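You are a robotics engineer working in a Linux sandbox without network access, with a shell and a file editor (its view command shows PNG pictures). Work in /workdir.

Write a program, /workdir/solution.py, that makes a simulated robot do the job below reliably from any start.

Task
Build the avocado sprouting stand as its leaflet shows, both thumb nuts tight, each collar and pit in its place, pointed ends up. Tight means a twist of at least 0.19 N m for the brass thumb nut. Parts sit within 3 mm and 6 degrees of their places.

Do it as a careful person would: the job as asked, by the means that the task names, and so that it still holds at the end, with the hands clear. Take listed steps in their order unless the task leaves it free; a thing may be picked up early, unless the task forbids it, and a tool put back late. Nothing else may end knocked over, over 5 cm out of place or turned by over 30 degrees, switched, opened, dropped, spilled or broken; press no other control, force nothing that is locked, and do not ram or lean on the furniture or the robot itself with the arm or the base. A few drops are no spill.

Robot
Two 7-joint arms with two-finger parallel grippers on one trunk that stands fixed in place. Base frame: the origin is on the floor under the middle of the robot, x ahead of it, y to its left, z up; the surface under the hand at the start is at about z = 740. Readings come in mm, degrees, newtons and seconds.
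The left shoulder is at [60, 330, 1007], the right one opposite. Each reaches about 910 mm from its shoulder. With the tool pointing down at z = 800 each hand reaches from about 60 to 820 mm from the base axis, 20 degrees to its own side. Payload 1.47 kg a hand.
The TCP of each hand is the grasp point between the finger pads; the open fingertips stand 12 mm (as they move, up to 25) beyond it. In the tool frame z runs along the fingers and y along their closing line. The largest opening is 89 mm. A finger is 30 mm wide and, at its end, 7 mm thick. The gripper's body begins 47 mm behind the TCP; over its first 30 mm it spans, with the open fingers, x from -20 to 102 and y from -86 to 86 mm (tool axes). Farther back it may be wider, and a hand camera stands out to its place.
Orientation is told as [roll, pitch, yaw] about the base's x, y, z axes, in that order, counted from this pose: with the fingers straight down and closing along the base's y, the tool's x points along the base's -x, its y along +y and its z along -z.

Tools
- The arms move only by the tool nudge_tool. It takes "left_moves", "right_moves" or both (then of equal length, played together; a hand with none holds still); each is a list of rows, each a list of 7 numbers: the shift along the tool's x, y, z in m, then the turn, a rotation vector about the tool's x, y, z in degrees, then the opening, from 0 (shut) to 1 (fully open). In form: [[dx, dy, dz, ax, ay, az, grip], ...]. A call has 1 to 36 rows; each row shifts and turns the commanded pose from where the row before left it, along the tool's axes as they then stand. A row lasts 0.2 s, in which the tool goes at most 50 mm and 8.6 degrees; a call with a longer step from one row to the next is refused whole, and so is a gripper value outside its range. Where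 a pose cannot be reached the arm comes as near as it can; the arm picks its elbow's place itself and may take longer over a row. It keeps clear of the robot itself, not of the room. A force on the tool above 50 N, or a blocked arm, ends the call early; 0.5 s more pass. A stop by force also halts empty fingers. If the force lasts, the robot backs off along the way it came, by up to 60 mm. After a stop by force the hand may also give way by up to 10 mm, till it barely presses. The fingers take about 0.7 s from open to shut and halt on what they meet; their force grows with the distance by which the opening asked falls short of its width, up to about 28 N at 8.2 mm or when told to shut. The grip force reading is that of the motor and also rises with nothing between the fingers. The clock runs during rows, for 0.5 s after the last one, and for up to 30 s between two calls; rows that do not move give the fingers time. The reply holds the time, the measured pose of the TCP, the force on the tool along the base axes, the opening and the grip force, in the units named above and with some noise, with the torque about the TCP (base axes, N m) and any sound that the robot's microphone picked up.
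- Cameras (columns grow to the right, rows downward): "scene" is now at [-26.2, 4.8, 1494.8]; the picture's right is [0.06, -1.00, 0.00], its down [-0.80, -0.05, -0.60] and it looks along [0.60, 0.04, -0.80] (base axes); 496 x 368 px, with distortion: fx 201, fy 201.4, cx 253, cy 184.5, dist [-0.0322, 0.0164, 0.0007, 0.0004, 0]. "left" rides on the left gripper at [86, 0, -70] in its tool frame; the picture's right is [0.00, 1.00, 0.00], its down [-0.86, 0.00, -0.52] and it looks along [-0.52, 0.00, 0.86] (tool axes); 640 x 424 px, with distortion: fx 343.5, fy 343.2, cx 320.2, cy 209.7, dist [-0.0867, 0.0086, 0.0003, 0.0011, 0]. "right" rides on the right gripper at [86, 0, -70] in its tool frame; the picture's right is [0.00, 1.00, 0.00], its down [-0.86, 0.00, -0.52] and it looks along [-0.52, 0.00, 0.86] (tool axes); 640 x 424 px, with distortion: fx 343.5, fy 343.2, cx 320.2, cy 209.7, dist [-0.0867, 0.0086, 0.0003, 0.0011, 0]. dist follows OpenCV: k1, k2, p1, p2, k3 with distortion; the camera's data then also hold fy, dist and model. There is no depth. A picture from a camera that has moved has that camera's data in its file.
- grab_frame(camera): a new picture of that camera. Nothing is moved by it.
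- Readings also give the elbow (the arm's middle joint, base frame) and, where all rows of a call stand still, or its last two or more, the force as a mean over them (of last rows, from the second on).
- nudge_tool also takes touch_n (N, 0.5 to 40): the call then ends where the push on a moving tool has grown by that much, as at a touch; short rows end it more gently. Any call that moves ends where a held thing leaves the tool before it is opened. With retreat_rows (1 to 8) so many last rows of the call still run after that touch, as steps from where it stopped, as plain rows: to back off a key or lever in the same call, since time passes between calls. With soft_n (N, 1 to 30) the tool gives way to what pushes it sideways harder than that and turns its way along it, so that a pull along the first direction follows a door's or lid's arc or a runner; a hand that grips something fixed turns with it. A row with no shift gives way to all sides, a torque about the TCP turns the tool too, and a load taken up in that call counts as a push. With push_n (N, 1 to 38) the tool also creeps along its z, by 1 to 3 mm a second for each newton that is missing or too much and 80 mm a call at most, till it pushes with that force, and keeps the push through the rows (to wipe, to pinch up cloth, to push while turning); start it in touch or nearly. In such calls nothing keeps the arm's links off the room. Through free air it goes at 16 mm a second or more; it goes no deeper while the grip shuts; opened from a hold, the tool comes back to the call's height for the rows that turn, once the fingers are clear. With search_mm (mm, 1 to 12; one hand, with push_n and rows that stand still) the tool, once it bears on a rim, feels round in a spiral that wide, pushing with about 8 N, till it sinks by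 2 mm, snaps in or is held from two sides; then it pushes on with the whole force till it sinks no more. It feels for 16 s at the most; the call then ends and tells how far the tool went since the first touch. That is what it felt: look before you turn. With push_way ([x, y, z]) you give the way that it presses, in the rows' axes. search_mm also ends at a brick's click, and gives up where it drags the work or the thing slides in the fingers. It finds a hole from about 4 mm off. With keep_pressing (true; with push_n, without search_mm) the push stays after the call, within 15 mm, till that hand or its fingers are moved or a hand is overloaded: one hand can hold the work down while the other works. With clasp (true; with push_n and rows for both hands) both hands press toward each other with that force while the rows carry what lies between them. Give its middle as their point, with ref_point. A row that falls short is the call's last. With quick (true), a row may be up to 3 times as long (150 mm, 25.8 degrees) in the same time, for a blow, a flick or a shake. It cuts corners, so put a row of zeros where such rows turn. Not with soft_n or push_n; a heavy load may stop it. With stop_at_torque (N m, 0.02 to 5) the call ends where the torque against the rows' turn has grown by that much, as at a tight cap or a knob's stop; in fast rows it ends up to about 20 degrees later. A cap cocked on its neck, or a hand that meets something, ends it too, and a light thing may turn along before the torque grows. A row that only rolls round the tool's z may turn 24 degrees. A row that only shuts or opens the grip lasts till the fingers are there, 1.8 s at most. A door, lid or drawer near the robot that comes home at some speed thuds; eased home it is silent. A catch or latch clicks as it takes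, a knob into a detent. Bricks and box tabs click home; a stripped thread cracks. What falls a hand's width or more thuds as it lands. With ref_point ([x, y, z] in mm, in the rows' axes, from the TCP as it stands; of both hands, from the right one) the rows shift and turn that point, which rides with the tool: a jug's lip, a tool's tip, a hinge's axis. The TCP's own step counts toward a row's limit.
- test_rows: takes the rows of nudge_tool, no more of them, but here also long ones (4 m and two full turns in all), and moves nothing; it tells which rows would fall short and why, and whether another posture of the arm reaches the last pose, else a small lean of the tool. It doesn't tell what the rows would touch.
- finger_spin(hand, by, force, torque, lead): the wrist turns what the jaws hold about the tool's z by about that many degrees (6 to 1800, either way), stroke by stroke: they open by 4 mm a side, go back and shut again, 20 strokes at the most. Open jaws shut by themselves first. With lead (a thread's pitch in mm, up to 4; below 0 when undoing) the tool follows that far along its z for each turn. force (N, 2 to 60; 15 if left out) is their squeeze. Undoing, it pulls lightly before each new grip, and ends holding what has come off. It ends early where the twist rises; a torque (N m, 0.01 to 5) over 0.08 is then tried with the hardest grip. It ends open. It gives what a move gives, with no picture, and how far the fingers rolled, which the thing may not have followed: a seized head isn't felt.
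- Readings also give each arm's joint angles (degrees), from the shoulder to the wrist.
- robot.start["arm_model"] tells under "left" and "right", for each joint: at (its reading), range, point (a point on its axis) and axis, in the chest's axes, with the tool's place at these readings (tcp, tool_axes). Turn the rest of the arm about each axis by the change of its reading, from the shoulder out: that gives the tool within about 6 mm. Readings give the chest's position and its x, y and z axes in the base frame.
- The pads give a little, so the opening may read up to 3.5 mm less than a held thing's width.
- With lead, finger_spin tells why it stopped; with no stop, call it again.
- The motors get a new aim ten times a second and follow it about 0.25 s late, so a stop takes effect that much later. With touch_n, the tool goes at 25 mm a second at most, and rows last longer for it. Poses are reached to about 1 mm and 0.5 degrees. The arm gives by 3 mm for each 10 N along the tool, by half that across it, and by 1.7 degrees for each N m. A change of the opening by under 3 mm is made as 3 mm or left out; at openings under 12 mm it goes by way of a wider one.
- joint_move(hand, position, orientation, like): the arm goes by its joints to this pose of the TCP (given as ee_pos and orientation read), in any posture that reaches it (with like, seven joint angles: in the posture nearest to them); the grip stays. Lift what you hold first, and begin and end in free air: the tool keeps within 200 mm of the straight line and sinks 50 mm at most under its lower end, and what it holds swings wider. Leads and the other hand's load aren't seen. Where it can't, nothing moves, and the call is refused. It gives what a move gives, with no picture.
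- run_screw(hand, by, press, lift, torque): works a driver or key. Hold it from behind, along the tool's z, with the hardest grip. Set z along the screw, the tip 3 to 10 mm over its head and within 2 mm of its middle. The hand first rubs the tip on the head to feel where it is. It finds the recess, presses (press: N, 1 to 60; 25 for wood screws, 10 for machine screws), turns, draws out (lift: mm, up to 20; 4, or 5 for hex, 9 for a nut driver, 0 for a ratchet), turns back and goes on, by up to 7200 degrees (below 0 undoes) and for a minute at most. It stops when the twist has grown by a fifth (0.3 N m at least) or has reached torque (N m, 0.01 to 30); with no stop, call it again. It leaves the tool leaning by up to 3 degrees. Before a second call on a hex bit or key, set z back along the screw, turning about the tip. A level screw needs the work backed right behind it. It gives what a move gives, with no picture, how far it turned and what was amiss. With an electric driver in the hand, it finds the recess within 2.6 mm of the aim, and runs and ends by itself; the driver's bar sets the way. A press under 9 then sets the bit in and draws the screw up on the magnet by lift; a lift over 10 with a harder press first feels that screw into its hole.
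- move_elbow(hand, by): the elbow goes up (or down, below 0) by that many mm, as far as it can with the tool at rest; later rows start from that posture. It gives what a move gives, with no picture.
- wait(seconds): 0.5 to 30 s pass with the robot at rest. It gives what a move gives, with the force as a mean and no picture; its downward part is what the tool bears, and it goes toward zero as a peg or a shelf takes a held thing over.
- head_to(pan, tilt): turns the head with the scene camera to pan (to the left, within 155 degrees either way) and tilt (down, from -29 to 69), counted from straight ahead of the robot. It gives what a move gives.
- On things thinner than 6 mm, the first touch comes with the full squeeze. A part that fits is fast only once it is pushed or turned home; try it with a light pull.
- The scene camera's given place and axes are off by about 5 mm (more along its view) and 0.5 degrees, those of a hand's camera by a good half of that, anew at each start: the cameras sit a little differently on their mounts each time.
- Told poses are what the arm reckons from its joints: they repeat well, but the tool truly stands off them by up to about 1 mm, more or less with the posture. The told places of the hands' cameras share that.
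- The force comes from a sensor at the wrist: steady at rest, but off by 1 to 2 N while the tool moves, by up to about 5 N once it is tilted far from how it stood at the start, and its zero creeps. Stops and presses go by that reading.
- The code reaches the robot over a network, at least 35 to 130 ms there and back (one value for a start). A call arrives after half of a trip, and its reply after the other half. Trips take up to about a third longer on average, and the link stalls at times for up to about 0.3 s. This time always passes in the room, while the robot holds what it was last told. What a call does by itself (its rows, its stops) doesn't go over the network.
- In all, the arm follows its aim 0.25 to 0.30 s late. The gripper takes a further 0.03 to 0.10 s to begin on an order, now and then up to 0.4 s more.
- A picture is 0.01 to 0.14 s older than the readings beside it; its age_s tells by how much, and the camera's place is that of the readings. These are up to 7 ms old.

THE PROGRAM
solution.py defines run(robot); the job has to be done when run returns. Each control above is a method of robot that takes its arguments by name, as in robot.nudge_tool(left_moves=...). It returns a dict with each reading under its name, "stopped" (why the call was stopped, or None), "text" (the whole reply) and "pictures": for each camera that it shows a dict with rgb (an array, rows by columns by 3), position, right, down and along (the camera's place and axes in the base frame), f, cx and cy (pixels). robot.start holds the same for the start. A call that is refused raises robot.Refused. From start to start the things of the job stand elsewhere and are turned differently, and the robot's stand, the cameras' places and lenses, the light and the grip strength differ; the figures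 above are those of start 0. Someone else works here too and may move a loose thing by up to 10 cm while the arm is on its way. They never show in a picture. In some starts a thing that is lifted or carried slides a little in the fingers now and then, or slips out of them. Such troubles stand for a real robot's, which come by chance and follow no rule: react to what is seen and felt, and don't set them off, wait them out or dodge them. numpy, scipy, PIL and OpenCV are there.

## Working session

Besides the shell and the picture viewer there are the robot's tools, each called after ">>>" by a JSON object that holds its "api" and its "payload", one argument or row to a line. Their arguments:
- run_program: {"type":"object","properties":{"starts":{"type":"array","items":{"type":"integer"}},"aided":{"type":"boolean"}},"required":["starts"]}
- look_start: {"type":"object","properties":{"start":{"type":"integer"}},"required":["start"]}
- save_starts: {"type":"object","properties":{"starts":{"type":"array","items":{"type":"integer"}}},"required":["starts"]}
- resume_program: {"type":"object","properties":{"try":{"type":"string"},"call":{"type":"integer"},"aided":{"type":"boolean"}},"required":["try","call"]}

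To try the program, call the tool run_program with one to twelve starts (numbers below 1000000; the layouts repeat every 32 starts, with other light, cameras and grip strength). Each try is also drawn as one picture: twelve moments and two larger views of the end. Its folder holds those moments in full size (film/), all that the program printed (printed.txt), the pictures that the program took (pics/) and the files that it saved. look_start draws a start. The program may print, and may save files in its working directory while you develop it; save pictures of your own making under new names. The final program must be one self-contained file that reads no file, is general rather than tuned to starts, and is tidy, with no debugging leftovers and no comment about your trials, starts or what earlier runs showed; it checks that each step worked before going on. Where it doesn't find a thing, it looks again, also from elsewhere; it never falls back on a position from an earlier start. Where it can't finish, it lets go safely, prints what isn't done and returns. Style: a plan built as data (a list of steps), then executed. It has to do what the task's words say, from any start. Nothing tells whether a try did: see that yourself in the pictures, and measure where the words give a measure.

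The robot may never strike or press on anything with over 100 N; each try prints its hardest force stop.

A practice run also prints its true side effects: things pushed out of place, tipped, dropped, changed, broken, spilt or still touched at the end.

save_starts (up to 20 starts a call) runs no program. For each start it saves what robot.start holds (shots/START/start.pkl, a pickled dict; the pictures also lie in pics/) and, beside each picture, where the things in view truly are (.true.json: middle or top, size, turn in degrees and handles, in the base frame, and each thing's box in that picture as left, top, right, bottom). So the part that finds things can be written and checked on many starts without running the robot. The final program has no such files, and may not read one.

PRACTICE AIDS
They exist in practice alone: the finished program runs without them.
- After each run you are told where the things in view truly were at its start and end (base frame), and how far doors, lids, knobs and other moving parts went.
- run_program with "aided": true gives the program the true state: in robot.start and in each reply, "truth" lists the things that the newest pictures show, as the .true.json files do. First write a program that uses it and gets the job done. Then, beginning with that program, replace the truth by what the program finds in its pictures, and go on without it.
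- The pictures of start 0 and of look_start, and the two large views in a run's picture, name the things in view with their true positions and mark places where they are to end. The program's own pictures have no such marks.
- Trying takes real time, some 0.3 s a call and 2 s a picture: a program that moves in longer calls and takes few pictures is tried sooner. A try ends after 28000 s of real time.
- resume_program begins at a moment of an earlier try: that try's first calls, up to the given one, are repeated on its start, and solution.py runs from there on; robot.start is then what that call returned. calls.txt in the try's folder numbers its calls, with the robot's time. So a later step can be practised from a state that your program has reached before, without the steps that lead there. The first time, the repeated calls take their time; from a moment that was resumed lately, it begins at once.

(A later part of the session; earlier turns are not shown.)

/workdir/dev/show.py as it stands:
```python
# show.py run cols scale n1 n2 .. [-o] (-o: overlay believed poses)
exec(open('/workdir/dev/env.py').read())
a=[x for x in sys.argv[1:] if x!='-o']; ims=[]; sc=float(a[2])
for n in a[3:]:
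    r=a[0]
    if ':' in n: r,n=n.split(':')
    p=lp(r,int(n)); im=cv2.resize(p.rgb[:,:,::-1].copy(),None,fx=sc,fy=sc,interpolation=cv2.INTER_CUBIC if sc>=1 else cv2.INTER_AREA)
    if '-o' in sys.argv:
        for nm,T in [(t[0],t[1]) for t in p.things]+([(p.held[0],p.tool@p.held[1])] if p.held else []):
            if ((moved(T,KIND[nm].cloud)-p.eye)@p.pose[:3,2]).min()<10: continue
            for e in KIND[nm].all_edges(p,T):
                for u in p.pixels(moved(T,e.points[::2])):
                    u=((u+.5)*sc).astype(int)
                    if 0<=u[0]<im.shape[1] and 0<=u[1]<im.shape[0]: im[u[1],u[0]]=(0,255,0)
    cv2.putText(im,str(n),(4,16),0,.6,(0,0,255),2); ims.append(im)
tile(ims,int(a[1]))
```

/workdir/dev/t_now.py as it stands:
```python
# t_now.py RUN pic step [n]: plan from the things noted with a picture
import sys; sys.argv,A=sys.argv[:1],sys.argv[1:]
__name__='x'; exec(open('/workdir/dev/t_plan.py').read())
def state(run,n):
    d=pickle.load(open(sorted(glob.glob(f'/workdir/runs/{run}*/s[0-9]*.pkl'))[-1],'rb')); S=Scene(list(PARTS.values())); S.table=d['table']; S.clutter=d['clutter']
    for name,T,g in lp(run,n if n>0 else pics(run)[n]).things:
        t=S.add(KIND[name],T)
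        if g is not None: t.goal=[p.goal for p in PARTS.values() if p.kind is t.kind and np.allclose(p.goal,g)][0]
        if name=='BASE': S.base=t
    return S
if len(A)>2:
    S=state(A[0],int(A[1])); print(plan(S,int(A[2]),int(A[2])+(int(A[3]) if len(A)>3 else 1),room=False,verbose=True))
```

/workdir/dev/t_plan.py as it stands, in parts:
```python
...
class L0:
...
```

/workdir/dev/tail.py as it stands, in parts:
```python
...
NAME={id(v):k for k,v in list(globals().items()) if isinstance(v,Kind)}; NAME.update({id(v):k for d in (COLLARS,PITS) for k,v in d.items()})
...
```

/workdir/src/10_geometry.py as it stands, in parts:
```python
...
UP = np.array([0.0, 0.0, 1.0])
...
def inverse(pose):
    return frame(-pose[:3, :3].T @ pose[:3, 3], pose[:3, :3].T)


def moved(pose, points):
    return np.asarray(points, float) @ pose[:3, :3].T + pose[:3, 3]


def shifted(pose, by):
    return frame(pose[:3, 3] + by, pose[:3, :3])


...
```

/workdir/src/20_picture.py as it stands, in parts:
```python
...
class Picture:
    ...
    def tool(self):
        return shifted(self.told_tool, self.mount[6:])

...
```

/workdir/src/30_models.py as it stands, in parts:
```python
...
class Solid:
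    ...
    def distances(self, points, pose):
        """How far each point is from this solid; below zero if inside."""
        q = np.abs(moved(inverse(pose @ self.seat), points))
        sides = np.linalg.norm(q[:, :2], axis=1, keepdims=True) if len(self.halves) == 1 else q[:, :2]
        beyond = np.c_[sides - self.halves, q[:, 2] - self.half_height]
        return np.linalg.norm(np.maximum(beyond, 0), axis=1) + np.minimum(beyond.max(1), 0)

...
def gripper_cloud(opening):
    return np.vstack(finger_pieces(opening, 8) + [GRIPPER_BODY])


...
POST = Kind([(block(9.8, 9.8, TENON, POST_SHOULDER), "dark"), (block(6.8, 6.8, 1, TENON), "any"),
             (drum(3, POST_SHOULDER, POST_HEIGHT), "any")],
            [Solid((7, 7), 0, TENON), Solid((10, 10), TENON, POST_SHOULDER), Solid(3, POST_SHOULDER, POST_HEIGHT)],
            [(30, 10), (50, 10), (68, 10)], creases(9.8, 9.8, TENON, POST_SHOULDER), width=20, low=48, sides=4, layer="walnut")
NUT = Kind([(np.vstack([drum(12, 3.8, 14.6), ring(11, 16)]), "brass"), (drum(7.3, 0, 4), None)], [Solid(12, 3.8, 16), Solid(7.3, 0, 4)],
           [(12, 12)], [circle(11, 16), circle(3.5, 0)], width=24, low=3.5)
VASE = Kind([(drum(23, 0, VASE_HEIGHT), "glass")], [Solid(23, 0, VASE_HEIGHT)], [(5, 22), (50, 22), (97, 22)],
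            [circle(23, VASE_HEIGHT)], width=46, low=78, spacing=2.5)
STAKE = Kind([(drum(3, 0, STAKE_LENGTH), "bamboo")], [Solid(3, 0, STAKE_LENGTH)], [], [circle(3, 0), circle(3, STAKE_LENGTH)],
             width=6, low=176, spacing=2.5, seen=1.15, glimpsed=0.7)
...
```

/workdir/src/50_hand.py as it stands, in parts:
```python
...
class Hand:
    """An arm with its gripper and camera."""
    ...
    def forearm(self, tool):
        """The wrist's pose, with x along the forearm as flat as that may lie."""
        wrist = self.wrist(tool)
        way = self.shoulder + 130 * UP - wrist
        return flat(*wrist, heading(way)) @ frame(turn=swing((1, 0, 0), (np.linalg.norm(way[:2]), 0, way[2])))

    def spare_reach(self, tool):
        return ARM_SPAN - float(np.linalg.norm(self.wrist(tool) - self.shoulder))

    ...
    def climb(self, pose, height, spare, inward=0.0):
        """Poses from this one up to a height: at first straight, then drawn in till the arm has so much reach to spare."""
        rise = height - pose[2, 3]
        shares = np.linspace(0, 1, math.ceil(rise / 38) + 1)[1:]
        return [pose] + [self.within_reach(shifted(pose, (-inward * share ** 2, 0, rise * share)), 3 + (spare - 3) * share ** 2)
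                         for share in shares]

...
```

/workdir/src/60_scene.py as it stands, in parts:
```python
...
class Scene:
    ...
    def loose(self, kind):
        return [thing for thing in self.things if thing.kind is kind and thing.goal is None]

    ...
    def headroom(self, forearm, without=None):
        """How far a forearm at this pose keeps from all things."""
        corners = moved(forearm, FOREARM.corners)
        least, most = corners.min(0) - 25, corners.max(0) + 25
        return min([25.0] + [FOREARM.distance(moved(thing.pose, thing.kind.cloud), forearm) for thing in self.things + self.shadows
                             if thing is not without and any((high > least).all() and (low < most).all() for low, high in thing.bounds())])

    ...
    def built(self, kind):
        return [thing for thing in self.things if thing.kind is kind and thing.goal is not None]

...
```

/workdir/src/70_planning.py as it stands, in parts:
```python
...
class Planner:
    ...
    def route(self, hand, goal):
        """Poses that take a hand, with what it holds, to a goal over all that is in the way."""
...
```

```bash
cd /workdir
for r in runs/025* runs/026*; do echo "$r: $(grep -E "^SITS (bare|sprouted|leafy)" $r/log.txt | sed -E 's/SITS (.)[a-z]* (.)[a-z]* . .*tilt ([0-9.]+) (.*)/\1\2 \3 \4;/' | tr -s ' ' | tr '\n' ' ')"; done; sed -n 60,100p dev/tail.py | cut -c1-420; cat dev/t_tilt.py
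```

```text
runs/025_start193: bT 1.1 [-0.8 -0.7] ; sT 1.0 [-0.5 0.8] ; lF 9.0 [-1.7 8.8] ; lT 0.2 [ 0. -0.2] ; bT 1.2 [-0.9 -0.8] ; sT 0.5 [0.3 0.3] ; lT 0.5 [ 0.2 -0.4] ; 
runs/025_start195: bT 3.8 [-1. -3.6] ; sT 2.4 [-1.1 -2.1] ; lF 5.2 [4. 3.3] ; lT 3.3 [ 2.4 -2.2] ; bT 3.5 [-0.8 -3.4] ; sT 2.8 [-1. -2.6] ; lT 3.3 [ 2.6 -1.9] ; 
runs/025_start196: bF 16.7 [-13.9 8.8] ; bT 1.5 [-1. -1.2] ; sT 3.5 [1.4 3.2] ; lT 1.6 [-0.8 -1.3] ; bT 1.7 [-1.3 -1.1] ; sT 3.4 [1.4 3.1] ; lT 1.4 [-1. -1.] ; 
runs/025_start199: bF 6.9 [ 1.9 -6.6] ; bT 2.8 [2.8 0.1] ; sT 1.2 [1.1 0.2] ; lF 9.9 [ 5.9 -8. ] ; lT 0.3 [-0.1 -0.3] ; bT 3.0 [2.9 0.4] ; sT 0.8 [0.5 0.6] ; lT 0.7 [-0. -0.6] ; 
runs/025_start201: bT 1.5 [0.1 1.4] ; sF 7.2 [-6. -3.9] ; sT 1.4 [1. 1.] ; lT 1.1 [ 0.7 -0.8] ; bT 1.4 [0.5 1.3] ; sT 1.0 [0.9 0.6] ; lT 0.6 [-0.2 -0.6] ; 
runs/025_start205: bT 1.1 [ 0.2 -1.1] ; sT 0.8 [ 0.8 -0.3] ; lT 2.3 [1.1 2. ] ; bT 1.4 [ 0.1 -1.4] ; sT 0.6 [ 0.2 -0.6] ; lT 2.2 [1.2 1.8] ; 
runs/025_start215: 
runs/025_start223: bT 3.4 [-2.6 2.2] ; sF 5.1 [-1. -5.] ; sT 2.4 [ 2.4 -0. ] ; lT 2.2 [-2.1 -0.8] ; bT 4.5 [-3. 3.4] ; sT 2.4 [ 2.4 -0.2] ; lT 1.9 [-1.9 -0.3] ; 
runs/026_start226: bT 0.9 [ 0.7 -0.5] ; sT 0.4 [-0.4 0.1] ; lF 7.5 [5.7 4.8] ; lT 2.0 [-1.6 -1.1] ; bT 1.6 [-0.1 -1.6] ; sT 0.6 [-0.4 -0.4] ; lT 2.1 [-1.3 -1.7] ; 
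runs/026_start229: bF 6.3 [-5. -3.8] ; bT 2.3 [-1.3 -1.8] ; sT 2.5 [-1.4 2.1] ; lT 0.6 [-0.6 -0.2] ; bT 3.7 [-2.2 -3. ] ; sT 2.3 [-1.5 1.7] ; lT 5.1 [-2.7 -4.3] ; 
runs/026_start230: bT 2.7 [-2. -1.7] ; sT 2.0 [-1.4 -1.4] ; lT 1.6 [-1.5 0.4] ; bT 2.1 [-1.8 -1. ] ; sT 2.9 [-1.6 2.4] ; lT 1.3 [-1.3 0.3] ; 
runs/026_start232: bF 12.9 [-10.1 7.8] ; bT 1.6 [ 0.6 -1.5] ; sT 0.8 [0.8 0.2] ; lF 4.9 [4.1 2.6] ; lT 2.9 [-1.7 -2.4] ; bT 1.4 [ 0.3 -1.4] ; sT 1.5 [ 1.4 -0.3] ; lT 2.9 [-1.8 -2.3] ; 
runs/026_start235: bT 2.1 [1.8 1.2] ; sF 15.8 [-14. 7.] ; sT 2.3 [ 2. -1.] ; lF 6.4 [6.4 0.4] ; lT 3.9 [3.6 1.3] ; bT 0.9 [ 0.1 -0.9] ; sT 2.5 [ 2.1 -1.3] ; lT 4.0 [3.9 0.7] ; 
runs/026_start236: bT 3.3 [-2.1 2.6] ; sF 5.6 [ 1.3 -5.4] ; sT 1.9 [-1.7 -0.7] ; lT 1.5 [1.5 0.2] ; bT 3.0 [-2.4 1.9] ; sT 1.3 [-1.2 -0.4] ; lT 1.6 [ 1.6 -0.4] ; 
runs/026_start238: bT 0.5 [-0.1 0.5] ; sT 1.7 [-1.1 -1.3] ; lT 0.6 [ 0. -0.6] ; bT 2.8 [-2.1 1.9] ; sT 1.8 [-1.3 -1.3] ; lT 0.2 [-0.2 -0.1] ; 
runs/026_start239: bT 4.1 [0.9 4. ] ; sT 1.2 [0.1 1.2] ; lT 2.7 [-2.1 1.7] ; bT 2.4 [-0.1 -2.4] ; sT 0.7 [0.4 0.6] ; lT 2.1 [-1.8 1.1] ; 
_wrap(Scene,'take_stock',before=lambda s,*a,**k:_N.update(on=False),after=lambda s,r,*a,**k:(_N.update(on=True),log('STOCK',[(NAME[id(t.kind)],*t.pose[:3,3].round().astype(int).tolist()) for t in s.things if t.goal is None],[h.mount for h in _N['B'].hands])))
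_wrap(Builder,'lower',before=lambda s,h,t,*d,**k:(_N.update(pk=0),log('    home',(t@inverse(h.hold))[:3,3])),after=lambda s,r,h,t,*d,**k:log('LOWER',NAME[id(h.part.kind)],r,'pecks',_N['pk'],(h.pose@h.hold-t)[:3,3],'tilt %.1f'%angle_between((h.pose@h.hold)[:3,2],t[:3,2])))
_np=next_peck
def next_peck(m): _N['pk']+=1; return _np(m)
def _tt(p):
    th=_N.get('truth'); th=th['things'] if isinstance(th,dict) else th or []
    c=moved(p.pose,(0,0,p.kind.middle)); key={'STAKE':'stake','NUT':'nut','VASE':'glass','POST':'post','RAIL':'vase rail'}.get(NAME[id(p.kind)],NAME[id(p.kind)])
    t=sorted([t for t in th if key in t['name']],key=lambda t:np.linalg.norm(c-t['centre']))
    return 'TRUE t%s %s'%(t[0]['tilt'],t[0]['centre']) if t else ''
_wrap(Builder,'poise',after=lambda s,r,h,t:log('POISE',r,(h.pose@h.hold@frame((0,0,17))-t@frame((0,0,17)))[:3,3].round(2).tolist(),'lean',np.degrees((h.pose@h.hold)[:2,2]),'seat',t[:3,3],'nominal',(t-s.scene.base.pose@list(PARTS.values())[_N['step']].goal)[:2,3]))
_wrap(Builder,'sits_right',after=lambda s,r,p,P,l:log('SITS',NAME[id(p.kind)],bool(r),len(P),(p.pose-s.scene.base.pose@p.goal)[:3,3],'tilt %.1f'%tilt(p.pose),np.degrees(p.pose[:2,2]),_tt(p)))
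_wrap(Builder,'examine',after=lambda s,r,p:log('EXAMINED',NAME[id(p.kind)],r,p.pose[:3,3],p.pose[:3,2],_tt(p)))
def _lf(tag):
    def f(v,r,kind,pose,*a,**k):
        if _N.get('on') and len(v.pictures)<=3:
            c=(0,0,kind.low); log(f"    {tag} {NAME[id(kind)]} p{[p.n for p in v.pictures]} ag{r[1]:.2f} at{r[0][:3,3]} d{moved(r[0],c)-moved(pose,c)} r{rotation_vector(r[0][:3,:3]@pose[:3,:3].T)}")
    return f
_wrap(Views,'study',after=_lf('study')); _wrap(Views,'measure',after=lambda v,r,k,*a:_lf('meas')(v,r,k,*a) if k in(BASE,STAND) else None)
_wrap(Builder,"measure_hold",after=lambda s,r,h,p,*a:log(f"    hold p{p.n} {a} ag{r[1]:.2f}",as_six(inverse(h.pad())@r[0]@inverse(h.hold)@h.pad())))
_st=Builder.sight_tip
def _sight(s,h,p,*a):
    a0=(p.tool@h.hold)[:3,3]; _st(s,h,p,*a); log(f'    tip p{p.n}',(p.tool@h.hold)[:3,3]-a0,'from hole',((p.tool@h.hold)[:3,3]-moved(s.scene.base.pose,(*STAKE_SPOT,RAIL_TOP))))
Builder.sight_tip=_sight
_lm=(lambda s,m,*a:log('  NO MOVE') if not m else log(f"  MOVE {NAME[id(m.part.kind)]} {m.part.pose[:3,3]} {m.hand.name} final={m.final} to {m.goal[:3,3]} cost {m.cost:.0f}",*[f'{tool_angles(x.tool[:3,:3]).round()} c{x.cost:.0f}' for x in (m.pick,m.place)]))
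_wrap(Planner,'next_move',after=_lm); _wrap(Planner,'room_making',after=_lm)
_wrap(Builder,'make_room',before=lambda b:_dump(b,b.scene.places[0],'r'))
import sys
_wrap(Builder,'recover',before=lambda b:log(traceback.format_exc()) if sys.exc_info()[0] not in (None,Trouble) else None)
_init=Trouble.__init__
def _ti(self,*a): log('TROUBLE',*a); _init(self,*a)
Trouble.__init__=_ti
PLAN[:]=[(n,(lambda b,*x,f=a.__name__:getattr(b,f)(*x)),x) for n,a,x in PLAN]
_run=run
def run(robot):
    try: _run(robot); log('END t%.0f cpu %.0f pics %d'%(_N['B'].link.reply['time_s'],time.process_time(),_N['pic']))
    except Exception:
        log(traceback.format_exc()); print(traceback.format_exc()[-90:])
    try:
        r=robot.grab_frame(camera='scene'); th=r.get('truth')
        if th:
            th=th['things'] if isinstance(th,dict) else th
exec(open('/workdir/dev/env.py').read())
for run in sys.argv[2:]:
  for key in sys.argv[1].split(','):
    out=[];last=None
    for n in pics(run):
        p=lp(run,n); t=[x for x in p.truth or [] if key in x['name'] and 'rack' not in x['name']]
        held=p.held and p.held[0].lower()==key
        if t and (held or (t[0]['tilt'],t[0]['centre'])!=last):
            last=(t[0]['tilt'],t[0]['centre'])
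            out.append(f"{n}{'H' if held else ''}:t{t[0]['tilt']}"+(f"(me{tilt(p.tool@p.held[1]):.0f},w{p.opening:.1f},a{tool_angles(p.tool[:3,:3])[1]:.0f})" if held else f"z{t[0]['centre'][2]:.0f}"))
    print(run,key,' '.join(out))
```

```bash
cd /workdir && awk '/^SITS leafy True/{f=1} f' runs/026_start229/log.txt | cut -c1-200 | head -70
```

```text
SITS leafy True 2 [0.5 0.1 0.5] tilt 0.6 [-0.6 -0.2] 
STEP 14 the stake t967.7 cpu 53
  MOVE STAKE [ 672.6 -378.6  752. ] right final=True to [656.2 -36.5 746. ] cost 11 [-180.   10.    0.] c1 [-118.   10.    0.] c10
  #361 t973 r nudge_ n14  p[ 670.  -379.1 1010.3] a[179.9   9.9   0.1] F[-0.1  0.1  0.3] w28.5  q[ 17  20 -26  88  11  64 -11]
    study STAKE p[110] ag1.39 at[ 672.1 -378.   752. ] d[-0.6  0.6 -0. ] r[-0.  0.  0.]
  #363 t975 r nudge_ n1  p[ 669.3 -377.9  995.4] a[180.    9.9   0.1] F[-0.4  0.2  0.4] w28.5  
  #364 t977 r nudge_ n1 {'touch_n': 6} p[ 669.7 -377.7  954.7] a[179.9   9.9   0.1] F[-0.3  0.  -0.1] w28.5  
    study STAKE p[111] ag1.38 at[ 674.5 -378.1  752. ] d[ 2.4  0.1 -0. ] r[-0.  0.  0.]
  #366 t979 r nudge_ n2  p[ 669.7 -377.7  955. ] a[179.9   9.9   0.2] F[-0.4  0.1  0.2] w5.9  
    hold p112 (1.5, 0.05, 0.05) ag0.59 [-0.1  0.   0.   0.  -0.  -0. ]
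    hold p112 (4, 5, 6) ag0.88 [ 5.5 -0.  -1.1  0.  -5.2 -0. ]
    hold p112 (0.05, 5, 3) ag0.88 [ 0.  0. -0. -0. -0. -0.]
  #368 t981 r nudge_ n5  p[ 673.7 -378.6 1005. ] a[179.9   9.9   0.1] F[-0.2  0.2  0. ] w5.9  
  #369 t985 r nudge_ n18  p[ 650.   -45.9 1042. ] a[-117.8   15.3    0.3] F[-0.5  0.2 -0.1] w5.9  q[ 29  27  -9  73  15  69 -45]
    meas STAND p[113] ag0.88 at[633.1   1.6 740. ] d[-0.6 -0.1  0. ] r[0.  0.  0.2]
    tip p113 [ 3.5  6.3 -0. ] from hole [ 3.9  6.8 12.1]
    home [650.6 -46.1 947.7]
  #371 t987 r nudge_ n2  p[ 650.2  -45.6 1035.3] a[-117.4   12.9    0.1] F[-0.3 -0.3  0. ] w5.9  
  #372 t988 r nudge_ n36 {'touch_n': 3} p[ 649.9  -45.6 1031.6] a[-117.4   12.9    0.1] F[-0.5  0.3  0.5] w5.9 STOP row 5: touch q[ 29  29  -9  71  13  71 -44]
    tip p114 [-0.6 -0.7 -0.8] from hole [-1.  -0.4 -0. ]
  #374 t990 r nudge_ n2  p[ 651.2  -46.  1035.7] a[-117.5   13.3   -0.1] F[-0.5  0.2 -0.3] w5.9  
  #375 t998 r nudge_ n36 {'touch_n': 3} p[650.2 -47.6 964.2] a[-117.4   13.3   -0.1] F[-0.5  0.  -0.4] w5.9  q[ 29  29  -8  82  14  60 -46]
  #376 t1000 r nudge_ n11 {'touch_n': 3} p[649.9 -47.9 948.3] a[-117.4   13.4   -0. ] F[0.2 0.4 0.5] w5.9 STOP row 11: touch q[ 29  29  -8  84  15  58 -47]
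LOWER STAKE True pecks 1 [-0.4 -0.9 -0.2] tilt 0.3
  #377 t1002 r nudge_ n2  p[649.9 -47.9 948.4] a[-117.4   13.4   -0. ] F[-0.1  0.   0. ] w28.1  
  #378 t1003 r nudge_ n3  p[ 649.7  -48.3 1003.7] a[-117.5   13.5   -0. ] F[-0.5  0.   0.1] w28.1  
    meas STAND p[115] ag0.88 at[633.4   2.4 740. ] d[0.3 0.8 0. ] r[ 0.   0.  -0.1]
    study STAKE p[115] ag1.46 at[654.4 -36.2 746. ] d[-1.6 -0.4  0. ] r[-0. -0.  0.]
    study STAKE p[115] ag1.54 at[657.  -35.2 748.7] d[-1.1  0.6  2.6] r[ 0.  -0.7  0. ]
SITS STAKE True 1 [-1.5 -0.4  0. ] tilt 0.0 [-0.  0.] 
  #380 t1008 r nudge_ n16  p[ 338.6 -470.  1070.1] a[159.9  15.    0.1] F[-0.3  0.6  0.3] w28.1  q[  0 -49 -19 142 -16  72   9]
  #381 t1013 l nudge_ n24  p[630.4  80.3 920.8] a[ 46.2 -20.    0. ] F[ 0.1 -0.4 -1. ] w88.9  q[  57   32  -35   90   -1   57 -106]
  #383 t1020 l nudge_ n30  p[630.5  80.2 919.7] a[-93.5 -20.1  -0.1] F[-0.9  0.5 -0.2] w88.9  q[ 60  45 -62  86  61  78  75]
    meas STAND p[116, 117] ag0.74 at[632.5   0.9 740. ] d[-0.9 -1.5 -0. ] r[-0.  -0.   0.1]
    study bare p[116, 117] ag1.91 at[630.   80.5 852.5] d[0.6 0.9 0. ] r[ 3.  -2.2  0. ]
SITS bare True 2 [0.7 1.6 0.1] tilt 3.7 [-2.2 -3. ] 
  #385 t1025 l nudge_ n18  p[ 410.9  329.2 1046. ] a[-179.9   31.    -0.2] F[ 0.1  0.4 -2.3] w88.5  q[ 148   56 -155  154   34   51  -26]
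  #386 t1030 l joint_ n0  p[ 412.2  329.8 1045.2] a[-179.8   31.1    0.2] F[-0.1  0.5 -2.8] w88.5  
  #387 t1034 l nudge_ n16  p[631.1   1.5 919.8] a[-100.2  -19.7   -0. ] F[-1.4  0.5  0.5] w88.9  q[  3  40  31  78   0  61 106]
  #389 t1041 l nudge_ n31  p[631.9   1.3 999. ] a[ 40.  -19.9   0.2] F[ 0.2 -0.1 -1.7] w88.5  q[  8  44  52  64 -53  87 -86]
    meas STAND p[118, 119] ag0.79 at[633.    1.1 740. ] d[ 0.5  0.2 -0. ] r[-0.  -0.   0.1]
    study sprouted p[118, 119] ag1.77 at[633.5   2.  853. ] d[ 0.3 -0.6  0.5] r[-1.7 -1.5 -0. ]
SITS sprouted True 2 [0.4 0.9 0.5] tilt 2.3 [-1.5  1.7] 
  #391 t1047 l nudge_ n24  p[ 339.3  470.2 1069.2] a[-159.9   15.2    0.3] F[ 0.1  0.  -1.5] w88.5  q[-59 -50  20 141  22  73 -28]
  #392 t1052 r nudge_ n22  p[ 636.8  -76.9 1005.3] a[-46.5 -20.2   0.1] F[-0.6  0.3  0. ] w88.9  q[  39   27  -11   78  -15   71 -100]
  #394 t1060 r nudge_ n30  p[ 637.   -76.7 1003.9] a[ 93.8 -20.1   0.1] F[-0.5  0.3  0.1] w88.9  q[ 42  31 -36  76  39  78  88]
    meas STAND p[120, 121] ag0.85 at[633.8   1.7 740. ] d[ 0.7  0.7 -0. ] r[ 0.  -0.  -0.3]
    study leafy p[120, 121] ag1.89 at[637.7 -74.8 853.1] d[0.8 1.2 0.6] r[ 4.3 -2.7 -0. ]
SITS leafy True 2 [1.1 1.4 0.5] tilt 5.1 [-2.7 -4.3] 
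  #396 t1065 r nudge_ n14  p[ 339.3 -468.9 1071.3] a[160.   15.    0.1] F[-0.6  0.2  0. ] w88.9  q[ 36 -64 -35 139 -40  87  33]
END t1065 cpu 57 pics 121
```

```bash
cd /workdir && grep -h -E "^SITS (bare|sprouted|leafy).*TRUE" runs/01[789]*/log.txt runs/02[234]*/log.txt | sed -E 's/SITS ([a-z]*) .*tilt ([0-9.]+) .*TRUE t([0-9.]+).*/\1 \2 \3/' | awk '$3<12{d=$2-$3; n[$1]++; s[$1]+=d; q[$1]+=d*d; if(d>1.2||d<-1.2) o[$1]=o[$1]" ("$2","$3")"} END{for(k in n) print k,n[k],s[k]/n[k],sqrt(q[k]/n[k]),o[k]}'; grep -n -E "study bare|SITS bare" runs/026_start239/log.txt runs/026_start238/log.txt | cut -c1-200
```

```text
sprouted 46 -0.358696 0.81973  (7.3,6) (0.7,2) (6.8,8) (0.7,2) (0.4,2) (2.5,1) (4.2,3) (1.7,3)
bare 51 -0.143137 0.899564  (1.5,3) (2.8,4) (0.7,2) (1.9,4) (0.6,2) (2.8,4) (2.2,1) (3.6,1) (2.2,0) (1.3,0)
leafy 55 -0.145455 0.700649  (2.3,1) (8.0,6)
runs/026_start239/log.txt:428:    study bare p[89] ag1.92 at[ 702.3 -284.4  788. ] d[-0.3 -0.4 -0. ] r[-0.  0.  0.]
runs/026_start239/log.txt:431:    study bare p[90] ag1.97 at[ 701.8 -284.9  788. ] d[-0.6 -0.5  0. ] r[ 0. -0. -0.]
runs/026_start239/log.txt:453:    study bare p[93, 94] ag1.43 at[679.1  50.4 853.1] d[-0.3 -1.7  0.6] r[-4.   0.9  0. ]
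runs/026_start239/log.txt:454:SITS bare True 2 [-0.5 -3.3  0.6] tilt 4.1 [0.9 4. ] 
runs/026_start239/log.txt:554:    study bare p[115, 116] ag1.89 at[680.   52.4 853.2] d[0.  0.8 0.7] r[ 2.4 -0.1 -0. ]
runs/026_start239/log.txt:555:SITS bare True 2 [0.2 0.2 0.6] tilt 2.4 [-0.1 -2.4] 
runs/026_start238/log.txt:404:    study bare p[82] ag1.87 at[ 765.5 -373.   788. ] d[ 0.2 -0.7 -0. ] r[-0.  0.  0.]
runs/026_start238/log.txt:407:    study bare p[83] ag1.89 at[ 765.5 -373.4  788. ] d[-0.1 -0.4 -0. ] r[-0.  0.  0.]
runs/026_start238/log.txt:429:    study bare p[86, 87] ag1.86 at[629.2   8.8 853. ] d[ 0.2 -0.4  0.5] r[-0.5 -0.1 -0. ]
runs/026_start238/log.txt:430:SITS bare True 2 [ 0.4 -0.   0.5] tilt 0.5 [-0.1  0.5] 
runs/026_start238/log.txt:562:    study bare p[119, 120] ag1.84 at[630.    8.1 853.1] d[ 0.7 -0.8  0.6] r[-1.9 -2.1  0. ]
runs/026_start238/log.txt:563:SITS bare True 2 [ 1.4 -0.7  0.6] tilt 2.8 [-2.1  1.9] 
```

```bash
cd /workdir && grep -n -B9 -A3 -E "TROUBLE (the right hand did not|the stand is not|there is no free)" runs/026_start236/log.txt | cut -c1-210; n=$(grep -n "LOWER VASE True pecks 12" runs/026_start235/log.txt | cut -d: -f1); sed -n "$((n-42)),$((n+8))p" runs/026_start235/log.txt | grep -v "nudge_ n[23] " | cut -c1-170
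```

```text
364-  #245 t740 r nudge_ n1  p[ 739.3 -296.8  869.1] a[-134.8   19.8    0.3] F[-0.5  0.2 -0.2] w56.7  
365-  #246 t742 r nudge_ n1 {'touch_n': 6} p[ 739.  -296.9  827.6] a[-134.9   20.2   -0.1] F[-0.5 -0.1 -0.1] w56.7  
366-    study bare p[79] ag1.96 at[ 735.9 -299.8  788. ] d[ 0. -0.  0.] r[ 0. -0. -0.]
367-  #248 t743 r nudge_ n2  p[ 738.9 -296.5  828. ] a[-134.9   20.2   -0.1] F[-0.7  0.4 -0.1] w34.8  
368-    hold p80 (1.5, 0.05, 0.05) ag0.91 [-0.1 -0.  -0.   0.   0.   0. ]
369-    hold p80 (4, 5, 6) ag0.91 [ 0.  -0.  -0.3  0.   0.1  0. ]
370-    hold p80 (0.05, 5, 3) ag0.91 [ 0.   0.  -0.2  0.   0.7  0. ]
371-  #250 t745 r nudge_ n2  p[ 739.2 -296.5  842.4] a[-134.9   20.2   -0.2] F[-0.5  0.5 -0.6] w34.8  
372-  #251 t748 r nudge_ n16  p[681.8  70.2 939.1] a[-138.8   20.1   -0. ] F[-0.4  0.8 -0.3] w34.8  q[175 -74 -90  63 -82  78  18]
373:TROUBLE the right hand did not get to its pose (out of reach)
374-  #252 t749 r nudge_ n1  p[681.5  69.1 944.2] a[-138.8   20.1   -0. ] F[-0.2  0.3 -0.6] w34.8  
375-  #253 t752 r nudge_ n13  p[ 739.  -296.4  847.5] a[-134.8   20.4   -0.1] F[-0.4  0.3 -0.1] w34.8  q[130 -84 -90  83 -79  71 -13]
376-    hold p81 (0.05, 5, 3) ag0.96 [ 0.  -0.  -0.4  0.   1.  -0. ]
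--
531-  #371 t996 r nudge_ n1 {'touch_n': 6} p[ 725.9 -396.1  953.4] a[-179.8   59.8   -0.2] F[-0.2 -0.1  0.4] w27.6  
532-    study STAKE p[110] ag1.65 at[ 739.1 -395.8  752. ] d[ 0.4 -0.  -0. ] r[0. 0. 0.]
533-  #373 t998 r nudge_ n2  p[ 726.  -396.1  953.6] a[-179.8   59.8   -0.2] F[-0.1 -0.2  0.6] w6.0  
534-    hold p111 (1.5, 0.05, 0.05) ag0.57 [-0.3  0.   0.  -0.   0.  -0. ]
535-    hold p111 (4, 5, 6) ag0.69 [ 0.2  0.   1.6  0.   0.8 -0. ]
536-    hold p111 (0.05, 5, 3) ag0.62 [ 0.   0.  -0.   0.   0.3 -0. ]
537-  #375 t1000 r nudge_ n5  p[ 726.  -395.5 1003.3] a[-179.7   59.8   -0.2] F[-0.2  0.   0.3] w6.0  
538-  #376 t1007 r nudge_ n22  p[ 698.4   33.6 1042. ] a[145.3  59.8   0.1] F[-0.1 -0.1  0.1] w6.0  q[ 77  67 -76  61   9  59  70]
539-    meas STAND p[112] ag0.40 at[679.7  60.8 740. ] d[-0.4 -0.1  0. ] r[-0.  -0.  -0.1]
540:TROUBLE the stand is not where it was
541-  #378 t1008 r nudge_ n1  p[ 699.2   33.5 1051.8] a[145.3  59.8   0.1] F[0.  0.1 0.2] w6.0  
542:TROUBLE there is no free way for the hand
543-  #379 t1010 r nudge_ n3 {'touch_n': 3} p[ 698.5   33.6 1030.4] a[145.3  59.8   0.1] F[-0.1 -0.1  0.9] w6.0 STOP row 1: touch 
544-  #380 t1011 r nudge_ n2  p[ 698.5   33.6 1030.4] a[145.3  59.8   0.1] F[ 0.  -0.1 -0.1] w27.9  
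545-  #381 t1013 r nudge_ n3  p[ 698.2   33.9 1084.8] a[145.4  59.8   0.1] F[ 0.1 -0.3  0.1] w27.9  
  #157 t570 l nudge_ n7  p[598.7 231.3 896. ] a[164.9   0.2  -0.1] F[ 0.2  0.1 -0.3] w67.6  
    study VASE p[51] ag1.52 at[597.5 230.2 740. ] d[-0.8 -0.8 -0. ] r[-0.  0.  0.]
  #159 t571 l nudge_ n1  p[598.4 229.7 882. ] a[164.8   0.3  -0.1] F[0.2 0.3 0.1] w67.6  
  #160 t574 l nudge_ n1 {'touch_n': 6} p[596.9 229.7 841.3] a[164.8  -0.3   0. ] F[ 0.7  0.1 -0.2] w67.6  
    study VASE p[52] ag1.43 at[597.5 230.4 740. ] d[-0.1  0.3  0. ] r[ 0.  0. -0.]
    hold p53 (1.5, 0.05, 0.05) ag0.82 [-0.2 -0.  -0.   0.  -0.   0. ]
    hold p53 (4, 5, 6) ag0.82 [ 0.2  0.  -0.3  0.  -0.2  0. ]
    hold p53 (0.05, 5, 3) ag0.82 [ 0.  -0.  -0.   0.  -0.1  0. ]
  #164 t576 l nudge_ n1  p[596.5 229.9 850.1] a[164.8  -0.3   0.1] F[ 0.3  0.2 -1.3] w45.5  
  #165 t580 l nudge_ n13  p[647.3  28.4 939.5] a[134.   -0.1   0.1] F[ 0.6  0.4 -1.7] w45.5  q[ 21  42  10  62  -7  77 -16]
    hold p54 (0.05, 5, 3) ag0.67 [ 0.   0.   2.9  0.  -3.  -0. ]
    hold p54 (4, 5, 6) ag0.66 [-2.7 -0.   4.  -0.   0.6 -0. ]
    meas STAND p[54] ag0.77 at[646.1  27.7 740. ] d[ 0.2 -0.2 -0. ] r[-0.   0.   0.1]
    home [645.6  28.2 859.9]
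  #168 t583 l nudge_ n36 {'touch_n': 5} p[646.2  28.3 928.9] a[134.    2.9  -0.3] F[0.2 0.1 0.3] w45.5 STOP row 8: touch q[ 20  38  10  70  -6  69 -16]
  #170 t586 l nudge_ n36 {'touch_n': 5} p[646.3  28.3 929.1] a[134.    2.5   0.2] F[-0.1  0.5  0.2] w45.5 STOP row 6: touch q[ 20  39  11  69  -6  70 -16]
  #172 t588 l nudge_ n36 {'touch_n': 5} p[644.6  28.6 928.9] a[134.1   2.8   0.1] F[ 0.6  0.3 -0.1] w45.5 STOP row 6: touch q[ 20  38  11  70  -6  69 -16]
  #174 t591 l nudge_ n36 {'touch_n': 5} p[646.   27.1 929.5] a[133.6   2.6   0.2] F[ 0.2  0.2 -0.4] w45.5 STOP row 5: touch q[ 20  39  11  69  -6  70 -16]
  #176 t594 l nudge_ n36 {'touch_n': 5} p[645.5  29.2 928.9] a[133.6   3.   -0. ] F[0.1 0.6 0. ] w45.5 STOP row 6: touch q[ 20  38  11  70  -6  69 -16]
  #178 t597 l nudge_ n36 {'touch_n': 5} p[644.8  29.4 928.8] a[133.6   2.5  -0.2] F[0.4 0.5 0.1] w45.5 STOP row 6: touch q[ 20  38  11  70  -6  70 -16]
  #180 t599 l nudge_ n36 {'touch_n': 5} p[644.9  27.3 929.2] a[133.6   2.7   0. ] F[ 0.6  0.3 -0.5] w45.5 STOP row 5: touch q[ 20  39  11  70  -6  70 -16]
  #182 t602 l nudge_ n36 {'touch_n': 5} p[647.   27.3 929. ] a[134.1   2.9  -0.1] F[-0.1  0.4  0.1] w45.5 STOP row 6: touch q[ 20  39  11  69  -6  70 -16]
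  #184 t605 l nudge_ n36 {'touch_n': 5} p[646.9  29.2 928.8] a[134.1   2.6  -0.4] F[0.  0.5 0.1] w45.5 STOP row 6: touch q[ 20  39  10  69  -6  70 -16]
  #186 t607 l nudge_ n36 {'touch_n': 5} p[644.2  28.4 928.9] a[133.6   2.4   0.4] F[-0.4  0.5  0.1] w45.5 STOP row 5: touch q[ 20  39  11  69  -6  70 -16]
  #188 t610 l nudge_ n36 {'touch_n': 5} p[646.1  29.6 928.4] a[133.7   2.7   0.2] F[-0.3  0.7  0.4] w45.5 STOP row 6: touch q[ 20  39  11  70  -6  70 -16]
  #190 t613 l nudge_ n36 {'touch_n': 5} p[646.8  26.9 929.2] a[133.7   2.4  -0.1] F[ 0.4  0.5 -0.1] w45.5 STOP row 5: touch q[ 20  39  11  68  -6  70 -16]
  #192 t622 l nudge_ n36 {'touch_n': 5} p[643.5  29.6 860.7] a[133.8   2.7   0.1] F[ 0.4  0.1 -1.2] w45.5  q[ 20  41  10  77  -7  60 -16]
  #193 t623 l nudge_ n4 {'touch_n': 5} p[644.5  29.2 857.1] a[133.7   2.8   0.1] F[ 0.7 -0.1 -0.3] w45.5 STOP row 4: touch 
LOWER VASE True pecks 12 [-1.   0.7 -2.8] tilt 0.2
    meas STAND p[55] ag0.79 at[646.3  27.8 740. ] d[0.2 0.1 0. ] r[-0. -0. -0.]
    study VASE p[55] ag1.28 at[646.2  27.5 756. ] d[-0.1 -0.4  0. ] r[0. 0. 0.]
    study VASE p[55] ag1.38 at[646.6  28.5 756.7] d[ 0.1 -0.4  0.7] r[ 0.8 -0.1  0. ]
SITS VASE True 1 [-0.1 -0.4  0. ] tilt 0.0 [ 0. -0.] 
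STEP 7 the vase at IN LEAF t625.6 cpu 30
  MOVE VASE [738.4  29.2 740.3] left final=True to [644.7 -50.2 756. ] cost 6 [150.  10.   0.] c3 [119.  10.   0.] c3
```

```bash
cd /workdir && sed -n '524,530p;546,600p' runs/026_start236/log.txt | cut -c1-190; grep -B3 "TROUBLE the stand is not where" runs/025_start195/log.txt | cut -c1-190; python dev/show.py 026_start236 3 0.8 111 112 113 -o
```

```text
STEP 14 the stake t979.2 cpu 48
  MOVE STAKE [ 739.5 -394.5  752. ] right final=True to [707.9  26.3 746. ] cost 71 [-180.   60.    0.] c25 [146.  60.   0.] c46
  #366 t988 r nudge_ n21  p[ 412.5 -329.6 1046. ] a[179.8  31.2  -0.1] F[-0.5 -0.2 -0.1] w27.6  q[-45 -62  33 152  47  59 -36]
  #367 t990 r joint_ n0  p[ 412.2 -330.  1046.2] a[-179.9   30.8    0.2] F[-0.3  0.   0. ] w27.6  
  #368 t993 r nudge_ n9  p[ 727.1 -394.9 1008.9] a[179.7  60.4  -0.2] F[-0.1 -0.1  0.4] w27.6  q[  33   20  -38  106  116    9 -107]
    study STAKE p[109] ag1.68 at[ 738.7 -395.7  752. ] d[-0.9 -1.2 -0. ] r[0. 0. 0.]
  #370 t994 r nudge_ n1  p[ 726.3 -397.   993.9] a[179.6  60.3  -0.2] F[-0.3 -0.1  0.4] w27.6  
  #382 t1017 r nudge_ n17  p[ 339.9 -469.7 1070.1] a[159.9  15.1   0.1] F[ 0.   0.  -0.1] w27.9  q[ 122   50 -161  141   21   73  -26]
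  #383 t1022 l nudge_ n21  p[ 646.2   75.9 1043. ] a[56.6 -0.1 -0.2] F[0.6 0.1 0.6] w88.8  q[  28   38   -8   51    5   91 -102]
  #385 t1026 l nudge_ n16  p[669.7  65.4 982.3] a[156.7   0.    0. ] F[0.8 0.  0.2] w88.8  q[ 35  46 -24  51  17  86  -7]
  #387 t1030 l nudge_ n16  p[ 650.4   74.3 1031.8] a[-103.4    0.1   -0.1] F[ 1.1  0.  -0.2] w88.8  q[ 41  44 -38  50  25  93  90]
    meas STAND p[113, 114, 115] ag0.79 at[680.1  60.2 740. ] d[-0.1 -0.7 -0. ] r[-0.  0.  0.]
  #389 t1032 l nudge_ n4  p[ 614.6   71.  1088. ] a[-105.1    0.1   -0. ] F[ 0.9  0.  -0.1] w88.5  
  #391 t1036 l nudge_ n15  p[ 615.1   70.5 1089. ] a[154.7   0.    0. ] F[ 0.9 -0.2 -0.3] w88.5  q[ 38  35 -24  51  13  97  -6]
  #393 t1040 l nudge_ n15  p[ 614.6   70.1 1089.2] a[54.6 -0.  -0.2] F[0.8 0.1 0.1] w88.5  q[  31   33  -10   52    6   96 -103]
    study STAKE p[116, 117, 118] ag0.53 at[710.9  38.4 762.3] d[-4.9 -1.3 -0.2] r[ 1.1 -3.2 -0.6]
    study STAKE p[116, 117, 118] ag0.47 at[697.3  39.  763.7] d[ 5.3 -4.1 -1. ] r[3.  2.9 0. ]
    study STAKE p[116, 117, 118] ag0.35 at[694.5  32.  762.7] d[ 2.7 -1.9 -0.6] r[ 1.5  1.9 -0.1]
    study STAKE p[116, 117, 118] ag0.55 at[695.6  26.3 762.1] d[ 0.  -2.4 -0.1] r[ 1.6  0.5 -0.3]
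    study STAKE p[116, 117, 118] ag0.62 at[697.5  16.4 763.2] d[ 2.2  6.6 -0.6] r[-2.9  1.4  0.2]
    study STAKE p[116, 117, 118] ag1.14 at[722.8  25.2 761.9] d[-18.5  -9.7   0.4] r[  6.4 -12.    1.6]
    study STAKE p[116, 117, 118] ag1.04 at[718.7  23.  761.7] d[ -8.6 -10.6   0.5] r[ 6.1 -5.6  1.2]
    study STAKE p[116, 117, 118] ag0.96 at[709.1  18.3 761.4] d[-0.8 -6.8  0.8] r[2.6 1.7 0.1]
    study STAKE p[116, 117, 118] ag1.63 at[720.   23.8 761.9] d[-2.4 -2.2 -0.6] r[ 1.3 -1.4  0.3]
    study STAKE p[116, 117, 118] ag1.21 at[720.   23.7 761.9] d[-1.6  7.8 -0.6] r[-3.8 -1.  -0.7]
    study STAKE p[116, 117, 118] ag1.06 at[707.9  17.6 761.3] d[ 1.3 20.6  0.7] r[-11.6   3.2  -1.2]
    study STAKE p[116, 117, 118] ag0.51 at[712.1  35.3 761.6] d[2.8 4.3 0.5] r[-1.7  0.7  0. ]
EXAMINED STAKE True [720.   23.8 761.9] [-0.2  0.   1. ] 
  MOVE STAKE [720.   23.8 761.9] left final=True to [707.8  25.6 746. ] cost 22 [ 98.  34. -11.] c11 [100.  30.   0.] c12
  #395 t1046 l nudge_ n10  p[ 681.    38.7 1018.5] a[ 98.   33.8 -10.7] F[ 1.1 -0.8  0.7] w27.6  q[ 24  24  -6  87  37  48 -83]
    study STAKE p[119] ag1.95 at[720.6  23.9 762. ] d[0.2 0.1 0. ] r[ 0.  -0.1  0. ]
  #397 t1047 l nudge_ n1  p[ 680.8   38.6 1003.5] a[ 98.   33.9 -10.9] F[ 1.5 -0.9  1. ] w27.6  
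  #398 t1050 l nudge_ n1 {'touch_n': 6} p[680.4  38.8 961.8] a[ 98.   33.8 -10.9] F[ 1.  -0.8  0.9] w27.6  
    study STAKE p[120] ag1.75 at[720.2  23.4 762. ] d[-0.  -0.7  0. ] r[0.  0.1 0. ]
  #400 t1052 l nudge_ n2  p[680.4  38.7 962.1] a[ 98.   33.8 -10.9] F[ 1.  -1.   1.1] w6.0  
    hold p121 (1.5, 0.05, 0.05) ag0.56 [ 3.9 -0.   0.   0.   0.   0. ]
    hold p121 (4, 5, 6) ag0.41 [ 4.2  0.   1.6 -0.   4.8  0. ]
    hold p121 (0.05, 5, 3) ag0.65 [ 0.   0.   1.6 -0.   1.7  0. ]
  #402 t1054 l nudge_ n7  p[ 665.6   40.5 1038.4] a[ 97.9  33.7 -10.9] F[ 1.1 -0.8  0.7] w6.0  
  #403 t1056 l nudge_ n6  p[ 705.4   36.6 1044.6] a[100.4  29.9  -0. ] F[ 0.8 -1.8  0.5] w6.0  
    meas STAND p[122] ag0.77 at[680.1  60.6 740. ] d[0.1 0.4 0. ] r[-0.  -0.   0.1]
    tip p122 [-1.   3.9  0. ] from hole [-1.6  3.3 10. ]
    home [705.9  38.6 950.6]
  #405 t1057 l nudge_ n2  p[ 706.2   38.5 1037.4] a[100.5  31.5   0.1] F[ 0.9 -0.6  0.7] w6.0  
  #406 t1065 l nudge_ n36 {'touch_n': 3} p[706.3  37.7 965.4] a[100.4  31.5   0.2] F[ 1.2 -0.7  0.7] w6.0  q[ 22  39  -8  70  38  62 -79]
  #407 t1068 l nudge_ n11 {'touch_n': 3} p[706.5  37.5 950. ] a[100.5  31.5   0.1] F[ 1.  -0.8  1.4] w6.0 STOP row 11: touch q[ 22  39  -8  72  38  60 -80]
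LOWER STAKE True pecks 0 [ 0.3 -1.4 -0.5] tilt 0.1
  #408 t1069 l nudge_ n2  p[706.6  37.5 950.1] a[100.5  31.5   0.1] F[ 1.2 -0.9  0.8] w27.9  
  #409 t1071 l nudge_ n3  p[701.1  64.1 997.5] a[100.5  31.5   0.1] F[ 0.9 -0.9  0.5] w27.9  
    meas STAND p[123] ag0.82 at[680.9  60.8 740. ] d[0.7 0.2 0. ] r[-0.  -0.  -0.1]
    study STAKE p[123] ag1.71 at[706.9  26.5 746. ] d[-1.7  0.2 -0. ] r[-0. -0. -0.]
    study STAKE p[123] ag1.04 at[709.6  26.  744.9] d[-1.5  0.5 -1.1] r[-0.3 -0.8 -0. ]
SITS STAKE True 1 [-1.7  0.2 -0. ] tilt 0.0 [-0.  0.] 
  #411 t1074 l nudge_ n13  p[667.8 136.  920.9] a[ 52.4 -20.1  -0.1] F[ 1.2  0.  -0.4] w88.8  q[  38   32  -19   85  -11   59 -100]
  #413 t1082 l nudge_ n30  p[667.6 135.8 920.9] a[-87.9 -20.   -0.3] F[ 0.9 -0.1  0.1] w88.8  q[ 43  40 -45  82  50  73  80]
    meas STAND p[124, 125] ag0.85 at[680.   60.3 740. ] d[-0.9 -0.5 -0. ] r[-0.  -0.   0.1]
    study bare p[124, 125] ag1.96 at[667.5 135.7 853.1] d[ 0.6 -0.6  0.6] r[-1.9 -2.4  0. ]
SITS bare True 2 [ 1.7 -1.4  0.7] tilt 3.0 [-2.4  1.9] 
  #415 t1087 l nudge_ n18  p[ 411.4  329.5 1046.7] a[179.9  31.   -0.1] F[ 1.3 -0.3 -0.2] w88.8  q[ 54 -66 -37 151 -53  66  41]
  #416 t1089 l joint_ n0  p[ 412.   330.4 1046.5] a[-179.7   31.     0. ] F[ 1.2 -0.4 -0.3] w88.8  
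  #417 t1093 l nudge_ n18  p[677.8  59.3 920. ] a[-93.8 -19.9   0. ] F[ 0.9 -0.6  0.3] w88.8  q[  2  42  25  71   3  64 105]
  #419 t1100 l nudge_ n31  p[ 678.5   59.5 1000.5] a[ 46.4 -19.7  -0.1] F[ 1.1  0.1 -0.7] w88.8  q[  6  47  48  57 -52  88 -88]
  #359 t1133 l nudge_ n5  p[ 724.1 -253.3 1003.1] a[134.7  60.    0.1] F[ 3.2 -1.8  1.3] w6.0  
  #360 t1137 l nudge_ n18  p[ 666.8   65.7 1041.3] a[89.1 61.   0.4] F[ 3.3 -0.4  1.5] w6.0  q[-36  47  64  84  22  56 -88]
    meas STAND p[109] ag0.00 at[645.6  93.  740. ] d[0. 0. 0.] r[0. 0. 0.]
TROUBLE the stand is not where it was
```

View /workdir/pics/m.png

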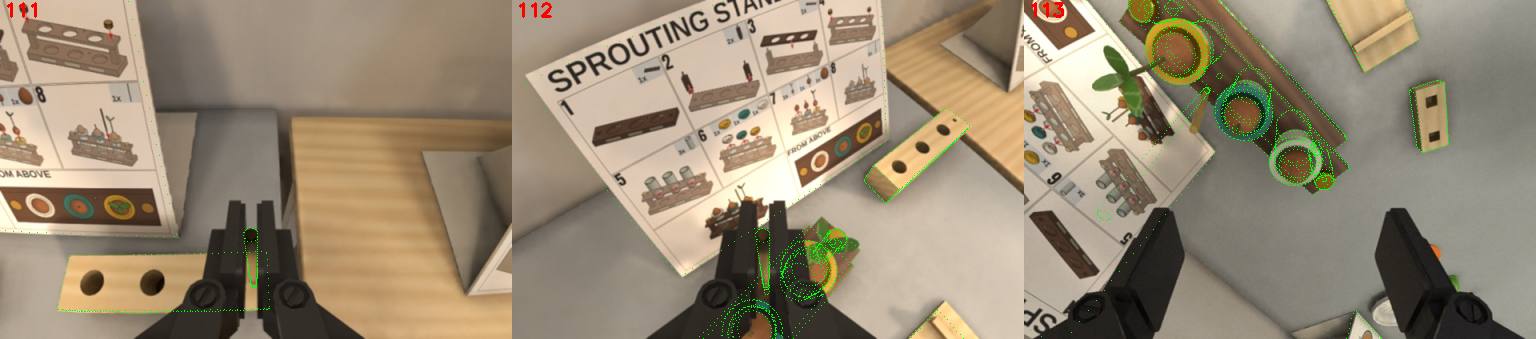

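```bash
cd /workdir && cat > /tmp/r1.py <<'EOF'
import sys; sys.argv=sys.argv[:1]
exec(open('/workdir/dev/t_now.py').read())
S=state('026_start236',112); p=lp('026_start236',112); p0=lp('026_start236',111)
H=[Hand(L0,'left',1),Hand(L0,'right',-1)]; PL=Planner(S,H); h=H[1]
st=S.loose(STAKE)[0]; h.part=st; h.hold=p.held[1]; h.asked=0; L0.reply['right_gripper_width']=6.0
h.aim=shifted(p.tool,10*UP); org=p0.tool@p0.held[1]
rise=max(PL.rise(st,org),20); goal=shifted(org@inverse(h.hold),rise*UP); print(rise,goal[:3,3],h.spare_reach(goal),h.spare_reach(h.aim))
cloud=np.vstack([gripper_cloud(6),moved(h.hold,STAKE.cloud)])
def cl(pose):
    d=S.distances(moved(pose,cloud),st); return {NAME[id(k.kind)]:round(v,1) for k,v in d.items() if v<20}, round(S.headroom(h.forearm(pose),st),1)
for hh in (1052,1077,1102,1127,1152,1177):
    print(hh,[(q[:3,3].round().tolist(),cl(q)) for q in h.climb(h.aim,hh,15)][-1], [(q[:3,3].round().tolist(),cl(q)) for q in h.climb(goal,hh,15)][-1])
for s in (False,True):
    h.strained=s
    try: print(s,len(PL.route(h,goal)))
    except Trouble as e: print(s,e)
EOF
python /tmp/r1.py
```

```text
50 [ 726.25 -396.28 1003.69] 226.3283908504314 32.742442455831906
1052 ([698.0, 34.0, 1052.0], ({'leafy': 18.9, 'teal': 15.0, 'yellow': 14.9, 'VASE': 19.2}, 25.0)) ([726.0, -396.0, 1052.0], ({}, 25.0))
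1077 ([698.0, 34.0, 1077.0], ({'leafy': 18.9, 'teal': 17.7, 'yellow': 17.6}, 25.0)) ([726.0, -396.0, 1077.0], ({}, 25.0))
1102 ([698.0, 34.0, 1102.0], ({'leafy': 19.0}, 25.0)) ([726.0, -396.0, 1102.0], ({}, 25.0))
1127 ([694.0, 29.0, 1127.0], ({'leafy': 13.7}, 25.0)) ([726.0, -396.0, 1127.0], ({}, 25.0))
1152 ([687.0, 22.0, 1152.0], ({'leafy': 5.2}, 25.0)) ([726.0, -396.0, 1152.0], ({}, 25.0))
1177 ([678.0, 13.0, 1177.0], ({'leafy': 1.5}, 25.0)) ([726.0, -396.0, 1177.0], ({}, 25.0))
False there is no free way for the hand
True 14
```

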